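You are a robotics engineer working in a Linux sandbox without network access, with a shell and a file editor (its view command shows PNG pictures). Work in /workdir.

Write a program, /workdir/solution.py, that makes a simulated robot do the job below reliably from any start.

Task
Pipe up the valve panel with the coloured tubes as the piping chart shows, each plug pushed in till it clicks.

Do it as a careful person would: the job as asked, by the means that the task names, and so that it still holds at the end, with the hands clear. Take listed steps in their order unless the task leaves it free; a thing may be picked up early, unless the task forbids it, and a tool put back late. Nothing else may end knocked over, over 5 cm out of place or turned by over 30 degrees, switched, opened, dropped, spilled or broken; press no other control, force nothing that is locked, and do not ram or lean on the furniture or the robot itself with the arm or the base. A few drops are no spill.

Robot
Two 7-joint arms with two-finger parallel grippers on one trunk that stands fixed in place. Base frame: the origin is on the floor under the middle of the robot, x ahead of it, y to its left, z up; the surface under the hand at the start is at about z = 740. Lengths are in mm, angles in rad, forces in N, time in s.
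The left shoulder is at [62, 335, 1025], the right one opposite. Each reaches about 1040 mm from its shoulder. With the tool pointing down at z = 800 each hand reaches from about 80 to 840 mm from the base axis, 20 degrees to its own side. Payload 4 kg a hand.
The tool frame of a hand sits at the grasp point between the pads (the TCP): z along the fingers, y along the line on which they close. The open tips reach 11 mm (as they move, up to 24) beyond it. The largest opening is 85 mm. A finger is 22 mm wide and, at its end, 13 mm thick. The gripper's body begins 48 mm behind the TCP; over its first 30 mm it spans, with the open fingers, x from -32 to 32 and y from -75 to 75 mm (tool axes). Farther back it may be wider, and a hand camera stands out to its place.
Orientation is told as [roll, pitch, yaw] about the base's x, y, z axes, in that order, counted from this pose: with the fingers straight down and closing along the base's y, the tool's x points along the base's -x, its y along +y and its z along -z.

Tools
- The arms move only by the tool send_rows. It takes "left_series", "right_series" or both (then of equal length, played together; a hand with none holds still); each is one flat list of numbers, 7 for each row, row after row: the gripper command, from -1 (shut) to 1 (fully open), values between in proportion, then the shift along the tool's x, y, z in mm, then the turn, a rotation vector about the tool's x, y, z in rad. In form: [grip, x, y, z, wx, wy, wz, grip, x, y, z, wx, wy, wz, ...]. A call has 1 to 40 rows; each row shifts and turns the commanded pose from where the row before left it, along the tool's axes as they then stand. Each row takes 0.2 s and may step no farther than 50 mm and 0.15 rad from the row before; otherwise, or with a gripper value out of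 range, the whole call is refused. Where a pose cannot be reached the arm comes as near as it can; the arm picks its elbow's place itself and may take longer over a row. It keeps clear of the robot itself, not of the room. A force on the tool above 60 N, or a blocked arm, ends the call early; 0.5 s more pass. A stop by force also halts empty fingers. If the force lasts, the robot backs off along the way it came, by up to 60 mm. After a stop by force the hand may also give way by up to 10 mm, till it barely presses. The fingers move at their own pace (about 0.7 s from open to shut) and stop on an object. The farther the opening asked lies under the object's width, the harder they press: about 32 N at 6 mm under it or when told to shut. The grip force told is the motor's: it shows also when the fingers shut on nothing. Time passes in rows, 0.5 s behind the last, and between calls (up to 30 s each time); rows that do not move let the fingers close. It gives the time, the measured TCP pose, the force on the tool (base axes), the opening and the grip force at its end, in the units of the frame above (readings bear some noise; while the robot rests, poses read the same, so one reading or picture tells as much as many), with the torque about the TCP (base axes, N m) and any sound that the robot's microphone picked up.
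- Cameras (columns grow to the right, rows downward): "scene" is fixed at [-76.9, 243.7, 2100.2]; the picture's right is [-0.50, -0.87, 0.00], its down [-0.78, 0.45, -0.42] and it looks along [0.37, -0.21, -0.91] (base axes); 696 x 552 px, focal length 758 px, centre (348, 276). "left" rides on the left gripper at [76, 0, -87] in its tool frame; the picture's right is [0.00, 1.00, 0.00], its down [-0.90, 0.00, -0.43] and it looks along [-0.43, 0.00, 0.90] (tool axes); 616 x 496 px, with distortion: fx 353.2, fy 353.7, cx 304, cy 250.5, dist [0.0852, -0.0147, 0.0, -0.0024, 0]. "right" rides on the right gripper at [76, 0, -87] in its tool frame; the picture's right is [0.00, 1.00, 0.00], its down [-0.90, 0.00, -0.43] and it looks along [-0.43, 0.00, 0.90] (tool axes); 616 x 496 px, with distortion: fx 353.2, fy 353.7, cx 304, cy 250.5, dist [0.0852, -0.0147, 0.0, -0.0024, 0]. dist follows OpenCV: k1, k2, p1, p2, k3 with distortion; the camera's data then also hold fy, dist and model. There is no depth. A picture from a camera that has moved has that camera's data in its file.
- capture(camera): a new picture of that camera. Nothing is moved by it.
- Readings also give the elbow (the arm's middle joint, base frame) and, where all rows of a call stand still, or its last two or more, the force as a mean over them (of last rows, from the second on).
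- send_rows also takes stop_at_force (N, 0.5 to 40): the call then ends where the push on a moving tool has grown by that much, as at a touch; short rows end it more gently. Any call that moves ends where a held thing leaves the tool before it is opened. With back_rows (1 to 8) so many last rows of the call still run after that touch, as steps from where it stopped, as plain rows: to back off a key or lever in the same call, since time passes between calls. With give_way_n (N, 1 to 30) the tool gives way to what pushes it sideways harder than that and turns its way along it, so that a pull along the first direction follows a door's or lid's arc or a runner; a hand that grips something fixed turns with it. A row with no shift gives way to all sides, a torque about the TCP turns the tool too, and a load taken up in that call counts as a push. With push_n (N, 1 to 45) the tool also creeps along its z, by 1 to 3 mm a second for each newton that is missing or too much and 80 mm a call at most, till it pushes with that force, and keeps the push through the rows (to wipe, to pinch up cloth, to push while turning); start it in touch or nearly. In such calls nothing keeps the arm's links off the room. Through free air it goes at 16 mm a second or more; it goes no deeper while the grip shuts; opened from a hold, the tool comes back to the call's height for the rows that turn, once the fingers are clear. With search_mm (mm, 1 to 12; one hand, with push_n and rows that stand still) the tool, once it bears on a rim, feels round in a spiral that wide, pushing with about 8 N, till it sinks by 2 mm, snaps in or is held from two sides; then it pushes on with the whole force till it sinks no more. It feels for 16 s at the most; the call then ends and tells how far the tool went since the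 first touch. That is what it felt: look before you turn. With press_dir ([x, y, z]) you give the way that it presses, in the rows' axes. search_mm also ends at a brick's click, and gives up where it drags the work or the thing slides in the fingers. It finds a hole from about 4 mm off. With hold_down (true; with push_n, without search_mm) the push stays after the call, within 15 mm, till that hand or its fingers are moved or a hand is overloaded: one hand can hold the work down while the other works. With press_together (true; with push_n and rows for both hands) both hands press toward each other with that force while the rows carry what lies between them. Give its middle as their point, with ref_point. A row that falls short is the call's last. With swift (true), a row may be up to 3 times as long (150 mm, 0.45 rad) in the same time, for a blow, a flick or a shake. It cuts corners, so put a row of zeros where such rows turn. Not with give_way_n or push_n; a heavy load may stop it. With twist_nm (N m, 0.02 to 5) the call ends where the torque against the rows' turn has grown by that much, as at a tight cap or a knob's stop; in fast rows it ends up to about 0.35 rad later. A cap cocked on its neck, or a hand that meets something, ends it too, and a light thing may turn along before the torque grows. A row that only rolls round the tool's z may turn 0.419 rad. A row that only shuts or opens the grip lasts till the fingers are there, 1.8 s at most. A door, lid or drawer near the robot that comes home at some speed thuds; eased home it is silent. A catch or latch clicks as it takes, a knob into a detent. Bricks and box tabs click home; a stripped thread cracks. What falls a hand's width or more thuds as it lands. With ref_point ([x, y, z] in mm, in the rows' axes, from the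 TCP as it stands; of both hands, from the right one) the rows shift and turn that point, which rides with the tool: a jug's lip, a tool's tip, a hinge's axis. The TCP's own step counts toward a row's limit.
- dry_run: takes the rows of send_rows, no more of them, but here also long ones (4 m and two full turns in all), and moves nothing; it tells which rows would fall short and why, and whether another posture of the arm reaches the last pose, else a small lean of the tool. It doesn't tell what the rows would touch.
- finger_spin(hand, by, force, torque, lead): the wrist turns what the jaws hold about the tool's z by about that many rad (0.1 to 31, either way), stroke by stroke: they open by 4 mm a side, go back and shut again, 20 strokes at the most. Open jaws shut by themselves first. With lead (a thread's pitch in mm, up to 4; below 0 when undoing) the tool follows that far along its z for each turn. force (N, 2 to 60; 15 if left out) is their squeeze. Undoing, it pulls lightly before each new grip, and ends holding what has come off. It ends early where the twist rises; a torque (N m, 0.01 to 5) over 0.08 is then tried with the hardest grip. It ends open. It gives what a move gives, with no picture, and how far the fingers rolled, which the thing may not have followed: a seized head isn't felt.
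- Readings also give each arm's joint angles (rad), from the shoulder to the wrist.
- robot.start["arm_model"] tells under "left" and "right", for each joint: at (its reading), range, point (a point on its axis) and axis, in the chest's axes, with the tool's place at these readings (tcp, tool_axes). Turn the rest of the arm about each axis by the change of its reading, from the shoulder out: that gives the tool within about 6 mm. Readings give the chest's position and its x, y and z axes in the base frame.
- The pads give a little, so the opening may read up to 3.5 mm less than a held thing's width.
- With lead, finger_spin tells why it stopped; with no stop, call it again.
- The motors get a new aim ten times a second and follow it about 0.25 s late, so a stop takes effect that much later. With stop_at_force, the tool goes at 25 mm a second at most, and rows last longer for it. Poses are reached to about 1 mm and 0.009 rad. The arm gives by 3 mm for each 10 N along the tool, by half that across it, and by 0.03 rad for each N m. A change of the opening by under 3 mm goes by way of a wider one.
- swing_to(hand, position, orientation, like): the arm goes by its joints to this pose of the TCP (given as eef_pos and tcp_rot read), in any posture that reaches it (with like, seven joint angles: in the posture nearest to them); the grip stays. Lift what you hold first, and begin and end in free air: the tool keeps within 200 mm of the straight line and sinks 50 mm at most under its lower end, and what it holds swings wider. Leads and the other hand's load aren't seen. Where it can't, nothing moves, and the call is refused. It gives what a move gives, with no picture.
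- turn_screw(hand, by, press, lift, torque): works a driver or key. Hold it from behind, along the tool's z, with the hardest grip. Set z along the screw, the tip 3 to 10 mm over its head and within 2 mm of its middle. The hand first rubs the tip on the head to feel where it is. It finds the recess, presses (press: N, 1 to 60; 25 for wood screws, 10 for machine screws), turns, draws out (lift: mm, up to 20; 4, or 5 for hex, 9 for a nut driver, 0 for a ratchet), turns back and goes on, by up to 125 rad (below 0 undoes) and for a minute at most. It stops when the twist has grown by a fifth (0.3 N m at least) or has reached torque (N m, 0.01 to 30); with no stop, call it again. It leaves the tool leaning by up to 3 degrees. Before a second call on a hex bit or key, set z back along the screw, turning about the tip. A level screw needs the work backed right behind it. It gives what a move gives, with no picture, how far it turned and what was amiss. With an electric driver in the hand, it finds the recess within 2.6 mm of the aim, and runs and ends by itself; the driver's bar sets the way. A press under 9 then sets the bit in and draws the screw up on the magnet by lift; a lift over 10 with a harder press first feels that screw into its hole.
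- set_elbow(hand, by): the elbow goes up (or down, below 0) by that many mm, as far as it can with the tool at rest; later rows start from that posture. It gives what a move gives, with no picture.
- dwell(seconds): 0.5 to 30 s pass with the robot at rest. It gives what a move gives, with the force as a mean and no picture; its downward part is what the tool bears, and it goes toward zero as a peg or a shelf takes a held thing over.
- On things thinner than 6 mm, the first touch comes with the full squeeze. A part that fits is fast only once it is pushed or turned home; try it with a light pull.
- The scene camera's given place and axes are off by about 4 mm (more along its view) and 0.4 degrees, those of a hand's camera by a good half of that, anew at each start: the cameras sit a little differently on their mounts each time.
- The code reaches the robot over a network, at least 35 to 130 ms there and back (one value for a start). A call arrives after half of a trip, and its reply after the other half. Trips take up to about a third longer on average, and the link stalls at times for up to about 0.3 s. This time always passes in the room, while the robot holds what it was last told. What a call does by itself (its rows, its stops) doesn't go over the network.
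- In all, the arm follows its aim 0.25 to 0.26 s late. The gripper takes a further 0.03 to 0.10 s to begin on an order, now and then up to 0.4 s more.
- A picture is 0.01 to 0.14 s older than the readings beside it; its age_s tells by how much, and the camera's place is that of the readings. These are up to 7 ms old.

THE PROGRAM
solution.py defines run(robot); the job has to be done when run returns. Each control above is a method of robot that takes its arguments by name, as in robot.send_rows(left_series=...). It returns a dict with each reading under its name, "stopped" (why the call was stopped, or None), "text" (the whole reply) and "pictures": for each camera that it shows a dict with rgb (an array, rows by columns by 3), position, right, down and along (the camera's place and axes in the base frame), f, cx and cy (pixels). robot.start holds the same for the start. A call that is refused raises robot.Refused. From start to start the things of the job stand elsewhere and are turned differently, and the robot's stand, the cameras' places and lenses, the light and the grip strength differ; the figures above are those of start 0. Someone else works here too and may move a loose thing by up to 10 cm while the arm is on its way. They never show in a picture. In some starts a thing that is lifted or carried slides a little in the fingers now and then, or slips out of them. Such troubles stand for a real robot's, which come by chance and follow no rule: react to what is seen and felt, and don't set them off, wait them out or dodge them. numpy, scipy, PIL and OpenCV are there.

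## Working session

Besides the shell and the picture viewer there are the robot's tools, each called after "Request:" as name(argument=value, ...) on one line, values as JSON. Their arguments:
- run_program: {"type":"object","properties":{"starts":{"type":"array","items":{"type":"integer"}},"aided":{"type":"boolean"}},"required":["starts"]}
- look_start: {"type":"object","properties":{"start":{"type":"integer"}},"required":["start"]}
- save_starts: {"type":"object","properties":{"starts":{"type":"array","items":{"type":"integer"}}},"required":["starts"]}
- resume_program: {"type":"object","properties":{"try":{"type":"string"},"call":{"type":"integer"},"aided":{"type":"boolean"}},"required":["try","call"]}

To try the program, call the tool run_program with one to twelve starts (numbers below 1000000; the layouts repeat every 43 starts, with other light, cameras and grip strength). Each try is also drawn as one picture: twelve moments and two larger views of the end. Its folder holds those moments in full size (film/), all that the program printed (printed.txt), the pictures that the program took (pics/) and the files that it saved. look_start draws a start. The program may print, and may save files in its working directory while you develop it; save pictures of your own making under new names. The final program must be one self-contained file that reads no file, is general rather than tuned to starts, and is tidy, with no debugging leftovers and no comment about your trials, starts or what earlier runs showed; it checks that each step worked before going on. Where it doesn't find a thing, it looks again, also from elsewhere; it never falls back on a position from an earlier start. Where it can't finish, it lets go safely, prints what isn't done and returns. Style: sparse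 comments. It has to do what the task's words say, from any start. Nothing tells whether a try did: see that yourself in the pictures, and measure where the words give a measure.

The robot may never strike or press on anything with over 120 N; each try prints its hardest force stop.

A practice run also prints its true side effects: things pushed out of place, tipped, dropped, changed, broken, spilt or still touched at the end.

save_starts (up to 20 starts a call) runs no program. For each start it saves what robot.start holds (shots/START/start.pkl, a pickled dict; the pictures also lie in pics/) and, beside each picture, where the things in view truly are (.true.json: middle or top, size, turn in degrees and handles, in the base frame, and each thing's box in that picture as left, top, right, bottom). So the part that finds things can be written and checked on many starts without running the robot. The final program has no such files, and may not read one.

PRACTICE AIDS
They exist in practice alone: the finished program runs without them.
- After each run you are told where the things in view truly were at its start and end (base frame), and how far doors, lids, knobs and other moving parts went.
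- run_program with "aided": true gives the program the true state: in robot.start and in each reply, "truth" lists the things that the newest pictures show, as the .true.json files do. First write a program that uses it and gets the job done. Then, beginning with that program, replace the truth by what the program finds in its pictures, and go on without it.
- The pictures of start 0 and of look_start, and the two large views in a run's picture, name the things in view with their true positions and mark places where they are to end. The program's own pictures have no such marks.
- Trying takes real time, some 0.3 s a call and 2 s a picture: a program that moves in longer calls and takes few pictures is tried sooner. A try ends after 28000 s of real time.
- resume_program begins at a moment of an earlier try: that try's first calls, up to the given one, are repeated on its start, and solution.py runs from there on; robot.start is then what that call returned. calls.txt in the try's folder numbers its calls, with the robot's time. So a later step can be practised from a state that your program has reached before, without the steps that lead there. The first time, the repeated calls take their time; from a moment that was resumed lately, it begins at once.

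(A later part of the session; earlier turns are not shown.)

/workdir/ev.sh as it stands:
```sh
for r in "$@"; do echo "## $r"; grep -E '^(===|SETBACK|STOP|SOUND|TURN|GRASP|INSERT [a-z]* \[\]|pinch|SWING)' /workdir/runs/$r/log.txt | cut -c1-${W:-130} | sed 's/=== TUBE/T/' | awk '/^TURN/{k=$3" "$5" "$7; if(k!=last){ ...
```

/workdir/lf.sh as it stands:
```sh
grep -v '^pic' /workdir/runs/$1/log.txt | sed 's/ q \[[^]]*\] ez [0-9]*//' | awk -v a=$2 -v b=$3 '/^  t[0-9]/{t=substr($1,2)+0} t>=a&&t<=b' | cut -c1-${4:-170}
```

Request:
run_program(starts=[20,21,22,23,24,25])

```text
start 20: the program ran to its end; ended at 998 s after 828 calls; force stops 0; side effects: none; picture: runs/038_start20/film.png
truly, at the start (base frame, mm): yellow tube middle [295.0, -47.0, 743.0]; yellow plug middle [294.0, 96.0, 746.0], turned -107.0 degrees; yellow plug middle [296.0, -191.0, 746.0], turned -120.0 degrees; yellow tube middle [351.0, 54.0, 743.0]; yellow plug middle [359.0, 197.0, 746.0], turned -111.0 degrees; yellow plug middle [342.0, -89.0, 746.0], turned -124.0 degrees; blue tube middle [384.0, -29.0, 743.0]; blue plug middle [373.0, 114.0, 746.0], turned -125.0 degrees; blue plug middle [395.0, -172.0, 746.0], turned -63.0 degrees; blue tube middle [429.0, 83.0, 743.0]; blue plug middle [439.0, 226.0, 746.0], turned -133.0 degrees; blue plug middle [419.0, -60.0, 746.0], turned -71.0 degrees; red tube middle [437.0, -92.0, 743.0]; red plug middle [446.0, 51.0, 746.0], turned -109.0 degrees; red plug middle [427.0, -235.0, 746.0], turned -149.0 degrees; red tube middle [465.0, -29.0, 743.0]
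truly, at the end (base frame, mm): yellow tube middle [605.0, 48.0, 836.0]; yellow plug middle [539.0, 51.0, 793.0], turned 85.0 degrees; yellow plug middle [630.0, 109.0, 793.0], turned 102.0 degrees; yellow tube middle [584.0, 49.0, 815.0]; yellow plug middle [632.0, 53.0, 793.0], turned -78.0 degrees; yellow plug middle [538.0, 106.0, 793.0], turned -90.0 degrees; blue tube middle [608.0, -64.0, 836.0]; blue plug middle [543.0, -61.0, 793.0], turned 76.0 degrees; blue plug middle [633.0, -3.0, 793.0], turned 102.0 degrees; blue tube middle [588.0, -65.0, 820.0]; blue plug middle [635.0, -59.0, 793.0], turned -78.0 degrees; blue plug middle [541.0, -5.0, 793.0], turned -100.0 degrees; red tube middle [600.0, -211.0, 831.0]; red plug middle [546.0, -173.0, 793.0], turned 71.0 degrees; red plug middle [639.0, -171.0, 793.0], turned 93.0 degrees; red tube middle [601.0, -154.0, 827.0]
yellow tube, attempt 1: the right hand has no plug
all six tubes have clicked in at both ends

start 21: the program ran to its end; ended at 923 s after 772 calls; force stops 0; side effects: none; picture: runs/038_start21/film.png
truly, at the start (base frame, mm): yellow tube middle [303.0, -80.0, 743.0]; yellow plug middle [313.0, 63.0, 747.0], turned -104.0 degrees; yellow plug middle [291.0, -223.0, 746.0], turned 87.0 degrees; yellow tube middle [346.0, 33.0, 745.0]; yellow plug middle [364.0, 175.0, 746.0], turned -12.0 degrees; yellow plug middle [338.0, -110.0, 746.0], turned -115.0 degrees; blue tube middle [351.0, -31.0, 745.0]; blue plug middle [306.0, 104.0, 748.0], turned -19.0 degrees; blue plug middle [369.0, -173.0, 746.0], turned 177.0 degrees; blue tube middle [427.0, 59.0, 743.0]; blue plug middle [437.0, 202.0, 746.0], turned -133.0 degrees; blue plug middle [416.0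, -84.0, 746.0], turned -71.0 degrees; red tube middle [456.0, -34.0, 743.0]; red plug middle [448.0, 109.0, 746.0], turned -99.0 degrees; red plug middle [464.0, -177.0, 746.0], turned -119.0 degrees; red tube middle [482.0, 68.0, 743.0]
truly, at the end (base frame, mm): yellow tube middle [586.0, 29.0, 819.0]; yellow plug middle [633.0, 36.0, 793.0], turned -78.0 degrees; yellow plug middle [538.0, 87.0, 793.0], turned -90.0 degrees; yellow tube middle [608.0, 30.0, 834.0]; yellow plug middle [630.0, 92.0, 793.0], turned -77.0 degrees; yellow plug middle [541.0, 31.0, 793.0], turned -95.0 degrees; blue tube middle [611.0, -83.0, 836.0]; blue plug middle [547.0, -81.0, 793.0], turned 76.0 degrees; blue plug middle [636.0, -20.0, 793.0], turned 101.0 degrees; blue tube middle [592.0, -84.0, 820.0]; blue plug middle [639.0, -76.0, 793.0], turned -75.0 degrees; blue plug middle [544.0, -25.0, 793.0], turned -99.0 degrees; red tube middle [606.0, -172.0, 830.0]; red plug middle [550.0, -137.0, 793.0], turned 73.0 degrees; red plug middle [642.0, -132.0, 793.0], turned 103.0 degrees; red tube middle [611.0, -228.0, 829.0]
yellow tube, attempt 1: the left hand has no plug
all six tubes have clicked in at both ends

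start 22: the program ran to its end; ended at 917 s after 785 calls; force stops 0; side effects: none; picture: runs/038_start22/film.png
truly, at the start (base frame, mm): yellow tube middle [266.0, -54.0, 743.0]; yellow plug middle [264.0, 89.0, 746.0], turned -107.0 degrees; yellow plug middle [268.0, -198.0, 746.0], turned -120.0 degrees; yellow tube middle [279.0, 37.0, 743.0]; yellow plug middle [270.0, 180.0, 746.0], turned -104.0 degrees; yellow plug middle [289.0, -106.0, 746.0], turned -117.0 degrees; blue tube middle [301.0, -124.0, 743.0]; blue plug middle [332.0, 16.0, 746.0], turned -142.0 degrees; blue plug middle [269.0, -264.0, 746.0], turned -80.0 degrees; blue tube middle [357.0, 17.0, 743.0]; blue plug middle [372.0, 160.0, 746.0], turned -135.0 degrees; blue plug middle [342.0, -126.0, 746.0], turned -73.0 degrees; red tube middle [393.0, -79.0, 743.0]; red plug middle [398.0, 64.0, 746.0], turned -104.0 degrees; red plug middle [387.0, -223.0, 746.0], turned -124.0 degrees; red tube middle [425.0, -4.0, 743.0]
truly, at the end (base frame, mm): yellow tube middle [550.0, 61.0, 821.0]; yellow plug middle [501.0, 120.0, 793.0], turned 92.0 degrees; yellow plug middle [595.0, 67.0, 793.0], turned 102.0 degrees; yellow tube middle [570.0, 62.0, 834.0]; yellow plug middle [593.0, 123.0, 793.0], turned -78.0 degrees; yellow plug middle [503.0, 64.0, 793.0], turned -90.0 degrees; blue tube middle [573.0, -51.0, 832.0]; blue plug middle [598.0, 12.0, 793.0], turned -78.0 degrees; blue plug middle [508.0, -48.0, 793.0], turned -99.0 degrees; blue tube middle [552.0, -51.0, 821.0]; blue plug middle [600.0, -45.0, 793.0], turned -77.0 degrees; blue plug middle [505.0, 8.0, 793.0], turned -96.0 degrees; red tube middle [568.0, -196.0, 831.0]; red plug middle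 [512.0, -160.0, 793.0], turned 70.0 degrees; red plug middle [604.0, -156.0, 793.0], turned 103.0 degrees; red tube middle [566.0, -139.0, 825.0]
all six tubes have clicked in at both ends

start 23: the program ran to its end; ended at 935 s after 807 calls; force stops 0; side effects: none; picture: runs/038_start23/film.png
truly, at the start (base frame, mm): yellow tube middle [397.0, -167.0, 743.0]; yellow plug middle [386.0, -24.0, 746.0], turned -103.0 degrees; yellow plug middle [408.0, -310.0, 746.0], turned -116.0 degrees; yellow tube middle [442.0, 31.0, 743.0]; yellow plug middle [443.0, 174.0, 746.0], turned -108.0 degrees; yellow plug middle [442.0, -113.0, 746.0], turned -121.0 degrees; blue tube middle [448.0, -97.0, 743.0]; blue plug middle [461.0, 46.0, 746.0], turned -134.0 degrees; blue plug middle [435.0, -239.0, 746.0], turned -72.0 degrees; blue tube middle [500.0, -105.0, 743.0]; blue plug middle [499.0, 38.0, 746.0], turned -129.0 degrees; blue plug middle [502.0, -249.0, 746.0], turned -66.0 degrees; red tube middle [536.0, -9.0, 743.0]; red plug middle [543.0, 134.0, 746.0], turned -105.0 degrees; red plug middle [528.0, -152.0, 746.0], turned -125.0 degrees; red tube middle [576.0, 4.0, 743.0]
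truly, at the end (base frame, mm): yellow tube middle [700.0, -9.0, 836.0]; yellow plug middle [636.0, -3.0, 793.0], turned 74.0 degrees; yellow plug middle [729.0, 52.0, 793.0], turned 100.0 degrees; yellow tube middle [680.0, -9.0, 820.0]; yellow plug middle [728.0, -4.0, 793.0], turned -80.0 degrees; yellow plug middle [636.0, 52.0, 793.0], turned -101.0 degrees; blue tube middle [700.0, -121.0, 836.0]; blue plug middle [636.0, -116.0, 793.0], turned 69.0 degrees; blue plug middle [728.0, -60.0, 793.0], turned 99.0 degrees; blue tube middle [680.0, -123.0, 824.0]; blue plug middle [636.0, -60.0, 793.0], turned 71.0 degrees; blue plug middle [728.0, -116.0, 793.0], turned 100.0 degrees; red tube middle [690.0, -266.0, 826.0]; red plug middle [728.0, -228.0, 793.0], turned -79.0 degrees; red plug middle [635.0, -228.0, 793.0], turned -111.0 degrees; red tube middle [690.0, -210.0, 825.0]
all six tubes have clicked in at both ends

start 24: the program ran to its end; ended at 977 s after 783 calls; force stops 0; side effects: none; picture: runs/038_start24/film.png
truly, at the start (base frame, mm): yellow tube middle [372.0, -43.0, 743.0]; yellow plug middle [339.0, 96.0, 746.0], turned -151.0 degrees; yellow plug middle [388.0, -185.0, 746.0], turned 154.0 degrees; yellow tube middle [379.0, 78.0, 743.0]; yellow plug middle [355.0, 219.0, 746.0], turned 112.0 degrees; yellow plug middle [400.0, -64.0, 746.0], turned 134.0 degrees; blue tube middle [432.0, -31.0, 743.0]; blue plug middle [434.0, 112.0, 746.0], turned -132.0 degrees; blue plug middle [430.0, -175.0, 746.0], turned -69.0 degrees; blue tube middle [515.0, 95.0, 744.0]; blue plug middle [571.0, 227.0, 746.0], turned -69.0 degrees; blue plug middle [459.0, -37.0, 747.0], turned -114.0 degrees; red tube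 middle [478.0, -13.0, 743.0]; red plug middle [488.0, 131.0, 746.0], turned -69.0 degrees; red plug middle [468.0, -156.0, 746.0], turned -149.0 degrees; red tube middle [532.0, 47.0, 744.0]
truly, at the end (base frame, mm): yellow tube middle [667.0, 80.0, 834.0]; yellow plug middle [690.0, 142.0, 793.0], turned -78.0 degrees; yellow plug middle [600.0, 83.0, 793.0], turned -95.0 degrees; yellow tube middle [645.0, 80.0, 818.0]; yellow plug middle [692.0, 86.0, 793.0], turned -78.0 degrees; yellow plug middle [598.0, 139.0, 793.0], turned -91.0 degrees; blue tube middle [666.0, -33.0, 837.0]; blue plug middle [694.0, 30.0, 793.0], turned -107.0 degrees; blue plug middle [604.0, -29.0, 793.0], turned -104.0 degrees; blue tube middle [655.0, -28.0, 816.0]; blue plug middle [696.0, -26.0, 793.0], turned -104.0 degrees; blue plug middle [602.0, 27.0, 793.0], turned -38.0 degrees; red tube middle [663.0, -178.0, 827.0]; red plug middle [700.0, -138.0, 793.0], turned -77.0 degrees; red plug middle [608.0, -141.0, 793.0], turned -108.0 degrees; red tube middle [661.0, -122.0, 826.0]
all six tubes have clicked in at both ends

start 25: the program ran to its end; ended at 926 s after 767 calls; force stops 0; side effects: none; picture: runs/038_start25/film.png
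truly, at the start (base frame, mm): yellow tube middle [309.0, -60.0, 743.0]; yellow plug middle [302.0, 84.0, 746.0], turned -105.0 degrees; yellow plug middle [315.0, -203.0, 746.0], turned -118.0 degrees; yellow tube middle [456.0, 162.0, 743.0]; yellow plug middle [456.0, 306.0, 746.0], turned -108.0 degrees; yellow plug middle [456.0, 19.0, 746.0], turned -121.0 degrees; blue tube middle [389.0, -116.0, 743.0]; blue plug middle [366.0, 25.0, 746.0], turned -120.0 degrees; blue plug middle [411.0, -258.0, 746.0], turned -58.0 degrees; blue tube middle [425.0, 77.0, 743.0]; blue plug middle [438.0, 220.0, 746.0], turned -135.0 degrees; blue plug middle [412.0, -66.0, 746.0], turned -72.0 degrees; red tube middle [443.0, -42.0, 743.0]; red plug middle [449.0, 101.0, 746.0], turned -104.0 degrees; red plug middle [437.0, -186.0, 746.0], turned -124.0 degrees; red tube middle [469.0, 54.0, 743.0]
truly, at the end (base frame, mm): yellow tube middle [621.0, 81.0, 833.0]; yellow plug middle [649.0, 139.0, 793.0], turned -81.0 degrees; yellow plug middle [554.0, 87.0, 793.0], turned -96.0 degrees; yellow tube middle [601.0, 80.0, 820.0]; yellow plug middle [646.0, 83.0, 793.0], turned -82.0 degrees; yellow plug middle [557.0, 143.0, 793.0], turned -93.0 degrees; blue tube middle [589.0, -33.0, 824.0]; blue plug middle [642.0, -29.0, 793.0], turned -114.0 degrees; blue plug middle [552.0, 31.0, 793.0], turned -101.0 degrees; blue tube middle [610.0, -33.0, 841.0]; blue plug middle [549.0, -25.0, 793.0], turned 76.0 degrees; blue plug middle [644.0, 28.0, 793.0], turned 68.0 degrees; red tube middle [598.0, -177.0, 830.0]; red plug middle [545.0, -137.0, 793.0], turned 67.0 degrees; red plug middle [637.0, -140.0, 793.0], turned 98.0 degrees; red tube middle [600.0, -121.0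, 832.0]
all six tubes have clicked in at both ends
```

```bash
cd /workdir; cp solution.py fallback_038.py; rm -rf dev_038; cp -r dev dev_038; sh ev.sh 038_start2{0,1,2,3,4,5} 2>/dev/null || bash -c 'sh ev.sh 038_start2{0,1,2,3,4,5}'; for s in 20 21 22 23 24 25; do grep FOLLOW runs/038_start$s/log.txt | cut -c1-14 | tr '\n' ' '; echo; done
```

```text
## 038_start20
| T 6 red t82 | T 5 red t217 | 
pinch [457.78, 69.1, 746.5] 3.2 shift [-70.0, 60.0, 0.0]
| T 3 blue t392 | T 4 blue t527 | T 1 yellow t664 | 
STOP t729 stopped in row 11 (right hand): the held thing left the tool; the commanded pose is now the measured one
SETBACK t729 the right hand has no plug [15.6, 0.0]
| T 2 yellow t846 | 
SWING unwind left [-0.656, 0.37, -0.194, 1.597, -0.679, 1.478, -1.112]

## 038_start21
| T 6 red t82 | T 5 red t212 | T 3 blue t345 | T 4 blue t475 | T 1 yellow t609 | 
STOP t636 stopped in row 10 (left hand): the held thing left the tool; the commanded pose is now the measured one
SETBACK t636 the left hand has no plug [0.0, 23.8]
SWING unwind left [-0.646, 0.372, -0.185, 1.593, -0.677, 1.482, -1.11]
| T 2 yellow t784 | 
## 038_start22
| T 6 red t81 | T 5 red t211 | 
pinch [426.95, -108.14, 746.5] 2.4 shift [-40.0, 20.0, -0.0]
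| T 3 blue t384 | T 4 blue t514 | T 1 yellow t646 | T 2 yellow t780 | 
SWING unwind left [-0.646, 0.37, -0.183, 1.593, -0.679, 1.482, -1.11]

## 038_start23
| T 6 red t81 | T 5 red t215 | 
SWING t215 left [0.157, 0.756, -0.433, 1.6, -0.778, 0.436, -1.574]
SWING t230 left [0.464, 0.517, -0.23, 1.044, 0.113, 1.597, -0.656]
pinch [575.97, 108.16, 746.5] 3.2 shift [-50.0, -20.0, 0.0]
SWING t258 left [0.492, 0.511, -0.187, 1.044, 0.098, 1.595, -0.651]
| T 3 blue t386 | 
SWING t386 left [0.169, 0.681, -0.222, 1.696, -1.072, 0.579, -1.264]
| T 4 blue t521 | T 1 yellow t657 | T 2 yellow t791 | 
## 038_start24
| T 6 red t85 | T 5 red t224 | 
pinch [528.95, -55.67, 746.5] 2.9 shift [-50.0, -20.0, 0.0]
SOUND t301 heard: thud
SWING unwind right [-0.41, 0.052, -0.279, 1.792, 0.138, 0.876, 2.866]
| T 3 blue t407 | T 4 blue t548 | T 1 yellow t684 | T 2 yellow t831 | 
## 038_start25
| T 6 red t84 | T 5 red t221 | T 3 blue t359 | T 4 blue t498 | T 1 yellow t645 | T 2 yellow t782 | 
FOLLOW 12 12 [ FOLLOW 10 10 [ FOLLOW 8 8 [No FOLLOW 6 6 [No FOLLOW 4 4 [No FOLLOW 2 2 ['y 
FOLLOW 12 12 [ FOLLOW 10 10 [ FOLLOW 8 8 [No FOLLOW 6 6 [No FOLLOW 4 4 [No FOLLOW 4 4 [No FOLLOW 2 2 ['y 
FOLLOW 12 12 [ FOLLOW 10 10 [ FOLLOW 8 8 [No FOLLOW 6 6 [No FOLLOW 4 4 [No FOLLOW 2 2 ['y 
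FOLLOW 12 12 [ FOLLOW 10 10 [ FOLLOW 8 8 [No FOLLOW 6 6 [No FOLLOW 4 4 [No FOLLOW 2 2 ['y 
FOLLOW 12 12 [ FOLLOW 10 10 [ FOLLOW 8 8 [No FOLLOW 6 6 [No FOLLOW 4 4 [No FOLLOW 2 2 ['y 
FOLLOW 12 12 [ FOLLOW 10 10 [ FOLLOW 8 8 [No FOLLOW 6 6 [No FOLLOW 4 4 [No FOLLOW 2 2 ['y 
```

View /workdir/runs/038_start24/film.png

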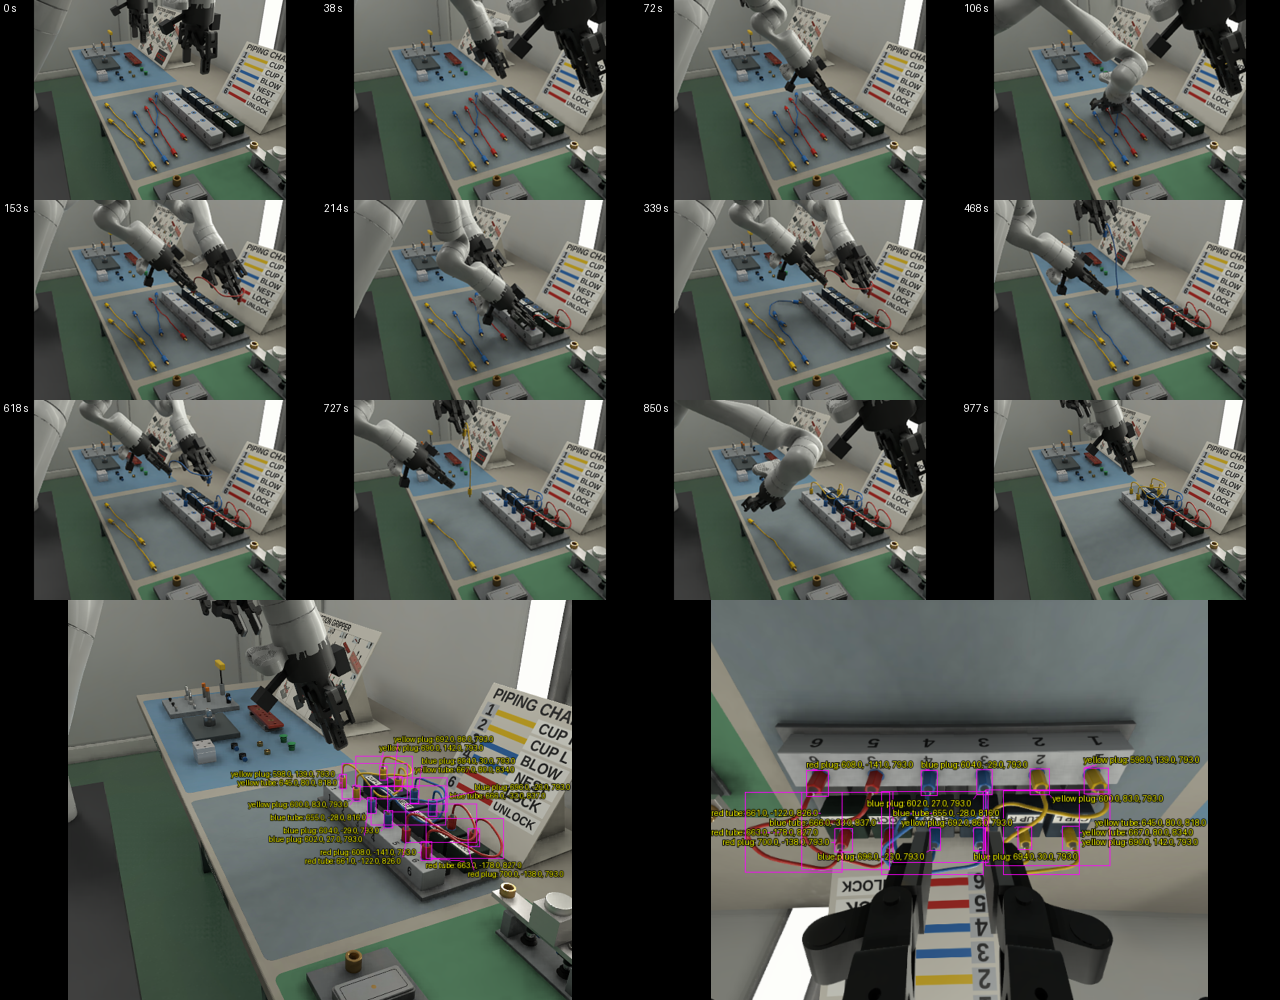

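```bash
cd /workdir && sh lf.sh 038_start20 715 745 150; echo; sh lf.sh 038_start21 628 640 150; echo; sh lf.sh 038_start24 292 305 150
```

```text
  t716.7 r [366.4, 45.7, 877.4] [2, 45] F [0.2, 0.1, -0.2] o 44.1
  t717.8 l [416.6, 111.0, 1062.9] [-78, 33] F [0.13, -0.13, -0.38] o 15.6
hanging [430.52, 46.74, 838.54] tilt 1 [0.85, 0.87, 0.83] [0.3, 0.73, 0.77] 
GRASP tilt 1 twist 0 off 1
  t724.6 r [416.3, 45.1, 857.5] [2, 45] F [0.6, -0.3, 0.4] o 44.1
  t725.8 r [415.9, 45.1, 857.7] [2, 45] F [0.1, -0.05, -0.19] o 13.2
STOP t729 stopped in row 11 (right hand): the held thing left the tool; the commanded pose is now the measured one
  t728.9 l [520.7, 11.2, 988.7] [-78, 45] F [-0.2, 0.1, 0.2] o 15.6 stopped in row 11 (right hand): the held thing left the tool; the commanded pose i
  t728.9 r [391.5, 44.9, 993.1] [0, 45] F [-0.6, 0.2, 0.3] o 0.0 stopped in row 11 (right hand): the held thing left the tool; the commanded pose is n
SETBACK t729 the right hand has no plug [15.6, 0.0]
  t730.0 r [391.5, 44.9, 992.9] [0, 45] F [0.17, -0.19, -0.08] o 23.9
  t732.1 r [357.4, 44.5, 1024.8] [0, 45] F [0.3, -0.4, -0.5] o 23.9
  t736.4 r [502.7, -419.2, 1080.7] [-20, 25] F [-0.4, 0.5, 0.0] o 23.9
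  t738.7 l [520.9, 10.3, 1061.3] [-78, 45] F [0.0, 0.1, -0.9] o 15.6
  t741.9 l [427.2, 139.7, 1064.3] [-88, 33] F [1.1, -0.5, -1.1] o 15.6

  t629.0 l [355.3, 138.0, 777.9] [-98, -45] F [0.1, -0.1, 0.2] o 23.4
  t631.0 l [356.6, 138.6, 764.5] [-98, -45] F [-0.5, -0.1, 0.2] o 23.9 stopped in row 6 (left hand): the force on the tool changed by as much as was a
touch -0.31
  t631.8 l [356.6, 137.3, 766.0] [-98, -45] F [-0.3, 0.7, -0.5] o 23.6
  t632.9 l [356.6, 137.4, 765.9] [-98, -45] F [0.08, 0.0, 0.01] o 14.9
STOP t636 stopped in row 10 (left hand): the held thing left the tool; the commanded pose is now the measured one
  t635.5 l [354.1, 128.3, 851.1] [-98, -45] F [-0.6, -1.1, 1.2] o 0.0 stopped in row 10 (left hand): the held thing left the tool; the commanded pose 
SETBACK t636 the left hand has no plug [0.0, 23.8]
  t636.6 l [353.9, 128.6, 850.9] [-98, -45] F [0.06, 0.28, -0.09] o 24.0
  t638.7 l [351.5, 97.2, 881.7] [-98, -45] F [0.0, -0.4, 1.1] o 24.0
  t639.5 r [499.7, -421.6, 1079.4] [-20, 25] F [-0.13, -0.5, -0.2] o 23.8

  t295.6 l [511.2, 103.8, 935.2] [-107, -45] F [-0.7, -0.4, -0.8] o 15.1
SOUND t301 heard: thud
  t300.6 l [478.6, 117.7, 1063.0] [-78, 33] F [-0.5, 0.9, -1.3] o 15.1 heard: thud
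```

Request:
run_program(starts=[26,27,28,29,30,31,15])

```text
start 26: the program ran to its end; ended at 1764 s after 1789 calls; force stops 0; side effects: none; picture: runs/039_start26/film.png
truly, at the start (base frame, mm): yellow tube middle [248.0, -71.0, 743.0]; yellow plug middle [248.0, 73.0, 746.0], turned -108.0 degrees; yellow plug middle [249.0, -214.0, 746.0], turned -121.0 degrees; yellow tube middle [304.0, 39.0, 743.0]; yellow plug middle [316.0, 182.0, 746.0], turned -112.0 degrees; yellow plug middle [292.0, -104.0, 746.0], turned -126.0 degrees; blue tube middle [373.0, -180.0, 743.0]; blue plug middle [347.0, -40.0, 746.0], turned 11.0 degrees; blue plug middle [417.0, -316.0, 746.0], turned -72.0 degrees; blue tube middle [316.0, -76.0, 743.0]; blue plug middle [331.0, 67.0, 746.0], turned -95.0 degrees; blue plug middle [305.0, -219.0, 746.0], turned -57.0 degrees; red tube middle [424.0, -199.0, 743.0]; red plug middle [387.0, -60.0, 746.0], turned -87.0 degrees; red plug middle [460.0, -338.0, 746.0], turned -107.0 degrees; red tube middle [377.0, -84.0, 744.0]
truly, at the end (base frame, mm): yellow tube middle [571.0, 48.0, 831.0]; yellow plug middle [601.0, 106.0, 793.0], turned -84.0 degrees; yellow plug middle [505.0, 57.0, 793.0], turned -97.0 degrees; yellow tube middle [551.0, 50.0, 818.0]; yellow plug middle [597.0, 50.0, 793.0], turned -85.0 degrees; yellow plug middle [509.0, 113.0, 793.0], turned -94.0 degrees; blue tube middle [426.0, -348.0, 745.0]; blue plug middle [406.0, -206.0, 746.0], turned -172.0 degrees; blue plug middle [443.0, -489.0, 746.0], turned -7.0 degrees; blue tube middle [540.0, -64.0, 821.0]; blue plug middle [501.0, 1.0, 793.0], turned 81.0 degrees; blue plug middle [588.0, -62.0, 793.0], turned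 96.0 degrees; red tube middle [424.0, -199.0, 743.0]; red plug middle [387.0, -60.0, 746.0], turned -74.0 degrees; red plug middle [460.0, -338.0, 746.0], turned -130.0 degrees; red tube middle [539.0, -208.0, 825.0]
red tube, attempt 1: the tube is no longer where it lay
red tube, attempt 2: the tube is no longer where it lay
red tube, attempt 3: the tube is no longer where it lay
red tube, attempt 4: the tube is no longer where it lay
red tube, attempt 5: the tube is no longer where it lay
red tube, attempt 6: the tube is no longer where it lay
red tube, attempt 7: no red tube can be picked up
red tube, attempt 8: the tube is no longer where it lay
blue tube, attempt 1: the tube cannot be held out
blue tube, attempt 2: the tube cannot be held out
blue tube, attempt 3: the tube cannot be held out
blue tube, attempt 4: the tube cannot be held out
blue tube, attempt 1: no blue tube can be picked up
blue tube, attempt 2: no blue tube can be picked up
blue tube, attempt 3: no blue tube can be picked up
blue tube, attempt 4: no blue tube can be picked up
blue tube, attempt 5: no blue tube can be picked up
blue tube, attempt 6: no blue tube can be picked up
blue tube, attempt 7: no blue tube can be picked up
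blue tube, attempt 8: no blue tube can be picked up
not done: the tubes of ports 4, 5

start 27: the program ran to its end; ended at 878 s after 747 calls; force stops 0; side effects: none; picture: runs/039_start27/film.png
truly, at the start (base frame, mm): yellow tube middle [328.0, -68.0, 743.0]; yellow plug middle [307.0, 74.0, 746.0], turned -88.0 degrees; yellow plug middle [347.0, -210.0, 746.0], turned -126.0 degrees; yellow tube middle [336.0, 72.0, 744.0]; yellow plug middle [357.0, 213.0, 746.0], turned 163.0 degrees; yellow plug middle [302.0, -67.0, 747.0], turned -109.0 degrees; blue tube middle [384.0, -66.0, 743.0]; blue plug middle [364.0, 75.0, 746.0], turned -121.0 degrees; blue plug middle [405.0, -209.0, 746.0], turned -59.0 degrees; blue tube middle [404.0, 105.0, 743.0]; blue plug middle [392.0, 248.0, 746.0], turned -124.0 degrees; blue plug middle [417.0, -38.0, 746.0], turned -62.0 degrees; red tube middle [446.0, -7.0, 743.0]; red plug middle [443.0, 137.0, 746.0], turned -101.0 degrees; red plug middle [449.0, -150.0, 746.0], turned -120.0 degrees; red tube middle [481.0, -16.0, 743.0]
truly, at the end (base frame, mm): yellow tube middle [620.0, 142.0, 832.0]; yellow plug middle [642.0, 204.0, 793.0], turned -76.0 degrees; yellow plug middle [553.0, 143.0, 793.0], turned -88.0 degrees; yellow tube middle [599.0, 141.0, 818.0]; yellow plug middle [645.0, 148.0, 793.0], turned -76.0 degrees; yellow plug middle [550.0, 199.0, 793.0], turned -87.0 degrees; blue tube middle [620.0, 29.0, 841.0]; blue plug middle [560.0, 31.0, 793.0], turned 86.0 degrees; blue plug middle [649.0, 93.0, 793.0], turned 74.0 degrees; blue tube middle [606.0, 29.0, 821.0]; blue plug middle [652.0, 37.0, 793.0], turned -76.0 degrees; blue plug middle [557.0, 87.0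, 793.0], turned -92.0 degrees; red tube middle [624.0, -115.0, 826.0]; red plug middle [659.0, -75.0, 793.0], turned -74.0 degrees; red plug middle [567.0, -81.0, 793.0], turned -107.0 degrees; red tube middle [620.0, -60.0, 831.0]
all six tubes have clicked in at both ends

start 28: the program ran to its end; ended at 979 s after 776 calls; force stops 0; side effects: none; picture: runs/039_start28/film.png
truly, at the start (base frame, mm): yellow tube middle [302.0, -148.0, 743.0]; yellow plug middle [292.0, -4.0, 746.0], turned -104.0 degrees; yellow plug middle [312.0, -291.0, 746.0], turned -117.0 degrees; yellow tube middle [330.0, 7.0, 743.0]; yellow plug middle [325.0, 150.0, 746.0], turned -106.0 degrees; yellow plug middle [335.0, -137.0, 746.0], turned -119.0 degrees; blue tube middle [377.0, -166.0, 743.0]; blue plug middle [361.0, -23.0, 746.0], turned -123.0 degrees; blue plug middle [392.0, -309.0, 746.0], turned -61.0 degrees; blue tube middle [429.0, 54.0, 743.0]; blue plug middle [447.0, 197.0, 746.0], turned 110.0 degrees; blue plug middle [411.0, -88.0, 746.0], turned 62.0 degrees; red tube middle [431.0, -160.0, 745.0]; red plug middle [402.0, -21.0, 747.0], turned -67.0 degrees; red plug middle [431.0, -303.0, 746.0], turned 3.0 degrees; red tube middle [453.0, -91.0, 743.0]
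truly, at the end (base frame, mm): yellow tube middle [616.0, -31.0, 831.0]; yellow plug middle [644.0, 29.0, 793.0], turned -72.0 degrees; yellow plug middle [550.0, -24.0, 793.0], turned -105.0 degrees; yellow tube middle [594.0, -29.0, 819.0]; yellow plug middle [642.0, -27.0, 793.0], turned -81.0 degrees; yellow plug middle [551.0, 32.0, 793.0], turned -101.0 degrees; blue tube middle [610.0, -143.0, 837.0]; blue plug middle [546.0, -135.0, 793.0], turned 67.0 degrees; blue plug middle [640.0, -83.0, 793.0], turned 94.0 degrees; blue tube middle [586.0, -142.0, 819.0]; blue plug middle [638.0, -139.0, 793.0], turned -110.0 degrees; blue plug middle [548.0, -80.0, 793.0], turned -110.0 degrees; red tube middle [598.0, -287.0, 829.0]; red plug middle [542.0, -247.0, 793.0], turned 67.0 degrees; red plug middle [634.0, -251.0, 793.0], turned 127.0 degrees; red tube middle [597.0, -232.0, 831.0]
all six tubes have clicked in at both ends

start 29: the program ran to its end; ended at 967 s after 834 calls; force stops 0; side effects: none; picture: runs/039_start29/film.png
truly, at the start (base frame, mm): yellow tube middle [313.0, 7.0, 743.0]; yellow plug middle [308.0, 151.0, 746.0], turned -105.0 degrees; yellow plug middle [317.0, -136.0, 746.0], turned -142.0 degrees; yellow tube middle [327.0, 221.0, 744.0]; yellow plug middle [331.0, 365.0, 746.0], turned 135.0 degrees; yellow plug middle [316.0, 78.0, 747.0], turned -98.0 degrees; blue tube middle [331.0, 77.0, 743.0]; blue plug middle [313.0, 219.0, 746.0], turned -79.0 degrees; blue plug middle [347.0, -66.0, 746.0], turned -27.0 degrees; blue tube middle [412.0, 77.0, 743.0]; blue plug middle [411.0, 221.0, 746.0], turned -129.0 degrees; blue plug middle [412.0, -66.0, 746.0], turned -67.0 degrees; red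 tube middle [494.0, -47.0, 743.0]; red plug middle [453.0, 90.0, 747.0], turned -63.0 degrees; red plug middle [533.0, -186.0, 746.0], turned -108.0 degrees; red tube middle [464.0, 136.0, 743.0]
truly, at the end (base frame, mm): yellow tube middle [586.0, 215.0, 822.0]; yellow plug middle [538.0, 277.0, 793.0], turned 89.0 degrees; yellow plug middle [631.0, 221.0, 793.0], turned 98.0 degrees; yellow tube middle [604.0, 217.0, 834.0]; yellow plug middle [630.0, 277.0, 793.0], turned -81.0 degrees; yellow plug middle [538.0, 220.0, 793.0], turned -90.0 degrees; blue tube middle [605.0, 104.0, 833.0]; blue plug middle [539.0, 108.0, 793.0], turned 88.0 degrees; blue plug middle [631.0, 165.0, 793.0], turned 99.0 degrees; blue tube middle [585.0, 104.0, 820.0]; blue plug middle [631.0, 109.0, 793.0], turned -79.0 degrees; blue plug middle [539.0, 165.0, 793.0], turned -90.0 degrees; red tube middle [595.0, 15.0, 828.0]; red plug middle [631.0, 53.0, 793.0], turned -81.0 degrees; red plug middle [539.0, 53.0, 793.0], turned -96.0 degrees; red tube middle [595.0, -41.0, 827.0]
all six tubes have clicked in at both ends

start 30: the program ran to its end; ended at 892 s after 757 calls; force stops 0; side effects: none; picture: runs/039_start30/film.png
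truly, at the start (base frame, mm): yellow tube middle [309.0, -53.0, 743.0]; yellow plug middle [300.0, 90.0, 746.0], turned -77.0 degrees; yellow plug middle [321.0, -196.0, 746.0], turned -141.0 degrees; yellow tube middle [362.0, 165.0, 743.0]; yellow plug middle [391.0, 306.0, 746.0], turned -114.0 degrees; yellow plug middle [335.0, 24.0, 746.0], turned -117.0 degrees; blue tube middle [356.0, 30.0, 745.0]; blue plug middle [375.0, 171.0, 746.0], turned -16.0 degrees; blue plug middle [364.0, -113.0, 746.0], turned -168.0 degrees; blue tube middle [366.0, 73.0, 743.0]; blue plug middle [405.0, 211.0, 746.0], turned 25.0 degrees; blue plug middle [321.0, -64.0, 746.0], turned -8.0 degrees; red tube middle [450.0, 20.0, 743.0]; red plug middle [440.0, 163.0, 746.0], turned -179.0 degrees; red plug middle [450.0, -124.0, 746.0], turned 172.0 degrees; red tube middle [464.0, 118.0, 743.0]
truly, at the end (base frame, mm): yellow tube middle [614.0, 100.0, 833.0]; yellow plug middle [642.0, 159.0, 793.0], turned -83.0 degrees; yellow plug middle [547.0, 108.0, 793.0], turned -95.0 degrees; yellow tube middle [593.0, 101.0, 818.0]; yellow plug middle [640.0, 103.0, 793.0], turned -84.0 degrees; yellow plug middle [550.0, 164.0, 793.0], turned -93.0 degrees; blue tube middle [607.0, -10.0, 840.0]; blue plug middle [542.0, -4.0, 793.0], turned 136.0 degrees; blue plug middle [637.0, 47.0, 793.0], turned 37.0 degrees; blue tube middle [587.0, -11.0, 819.0]; blue plug middle [634.0, -9.0, 793.0], turned -83.0 degrees; blue plug middle [545.0, 52.0, 793.0], turned -99.0 degrees; red tube middle [592.0, -100.0, 828.0]; red plug middle [631.0, -64.0, 793.0], turned -82.0 degrees; red plug middle [539.0, -60.0, 793.0], turned -108.0 degrees; red tube middle [588.0, -156.0, 827.0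]
all six tubes have clicked in at both ends

start 31: the program ran to its end; ended at 935 s after 797 calls; force stops 0; side effects: none; picture: runs/039_start31/film.png
truly, at the start (base frame, mm): yellow tube middle [310.0, -18.0, 743.0]; yellow plug middle [317.0, 125.0, 746.0], turned -110.0 degrees; yellow plug middle [304.0, -162.0, 746.0], turned -124.0 degrees; yellow tube middle [386.0, 191.0, 743.0]; yellow plug middle [437.0, 326.0, 746.0], turned 27.0 degrees; yellow plug middle [329.0, 59.0, 746.0], turned 60.0 degrees; blue tube middle [368.0, 21.0, 745.0]; blue plug middle [338.0, 161.0, 747.0], turned -73.0 degrees; blue plug middle [388.0, -122.0, 746.0], turned 22.0 degrees; blue tube middle [408.0, 161.0, 745.0]; blue plug middle [385.0, 302.0, 747.0], turned -82.0 degrees; blue plug middle [416.0, 19.0, 746.0], turned -11.0 degrees; red tube middle [461.0, -12.0, 743.0]; red plug middle [449.0, 131.0, 746.0], turned -96.0 degrees; red plug middle [473.0, -155.0, 746.0], turned -117.0 degrees; red tube middle [432.0, 81.0, 743.0]
truly, at the end (base frame, mm): yellow tube middle [611.0, 104.0, 834.0]; yellow plug middle [634.0, 165.0, 794.0], turned -78.0 degrees; yellow plug middle [545.0, 105.0, 793.0], turned -89.0 degrees; yellow tube middle [593.0, 104.0, 818.0]; yellow plug middle [637.0, 110.0, 793.0], turned -63.0 degrees; yellow plug middle [542.0, 161.0, 793.0], turned -85.0 degrees; blue tube middle [597.0, -11.0, 822.0]; blue plug middle [548.0, 49.0, 793.0], turned 86.0 degrees; blue plug middle [643.0, -2.0, 793.0], turned 103.0 degrees; blue tube middle [617.0, -8.0, 836.0]; blue plug middle [551.0, -7.0, 793.0], turned 83.0 degrees; blue plug middle [640.0, 54.0, 793.0], turned 104.0 degrees; red tube middle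 [612.0, -95.0, 827.0]; red plug middle [646.0, -58.0, 793.0], turned -46.0 degrees; red plug middle [554.0, -63.0, 793.0], turned -103.0 degrees; red tube middle [613.0, -154.0, 826.0]
blue tube, attempt 1: the left hand has no plug
all six tubes have clicked in at both ends

start 15: the program ran to its end; ended at 1142 s after 927 calls; force stops 0; side effects: none; picture: runs/039_start15/film.png
truly, at the start (base frame, mm): yellow tube middle [274.0, 11.0, 743.0]; yellow plug middle [259.0, 154.0, 746.0], turned -102.0 degrees; yellow plug middle [288.0, -132.0, 746.0], turned -115.0 degrees; yellow tube middle [292.0, 132.0, 743.0]; yellow plug middle [294.0, 275.0, 746.0], turned -109.0 degrees; yellow plug middle [289.0, -12.0, 746.0], turned -122.0 degrees; blue tube middle [319.0, -65.0, 743.0]; blue plug middle [327.0, 78.0, 746.0], turned -132.0 degrees; blue plug middle [311.0, -209.0, 746.0], turned -70.0 degrees; blue tube middle [355.0, 78.0, 743.0]; blue plug middle [346.0, 221.0, 746.0], turned -126.0 degrees; blue plug middle [364.0, -65.0, 746.0], turned -63.0 degrees; red tube middle [378.0, -28.0, 743.0]; red plug middle [388.0, 115.0, 746.0], turned -106.0 degrees; red plug middle [367.0, -171.0, 746.0], turned -126.0 degrees; red tube middle [452.0, 120.0, 744.0]
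truly, at the end (base frame, mm): yellow tube middle [602.0, 116.0, 834.0]; yellow plug middle [631.0, 174.0, 793.0], turned -83.0 degrees; yellow plug middle [535.0, 124.0, 793.0], turned -93.0 degrees; yellow tube middle [580.0, 117.0, 819.0]; yellow plug middle [628.0, 119.0, 793.0], turned -83.0 degrees; yellow plug middle [539.0, 180.0, 793.0], turned -92.0 degrees; blue tube middle [594.0, 3.0, 833.0]; blue plug middle [624.0, 63.0, 793.0], turned -83.0 degrees; blue plug middle [529.0, 12.0, 793.0], turned -101.0 degrees; blue tube middle [574.0, 5.0, 819.0]; blue plug middle [621.0, 7.0, 793.0], turned -83.0 degrees; blue plug middle [532.0, 68.0, 793.0], turned -98.0 degrees; red tube middle [575.0, -141.0, 825.0]; red plug middle [615.0, -105.0, 793.0], turned -82.0 degrees; red plug middle [523.0, -100.0, 793.0], turned -111.0 degrees; red tube middle [576.0, -85.0, 838.0]
all six tubes have clicked in at both ends
```

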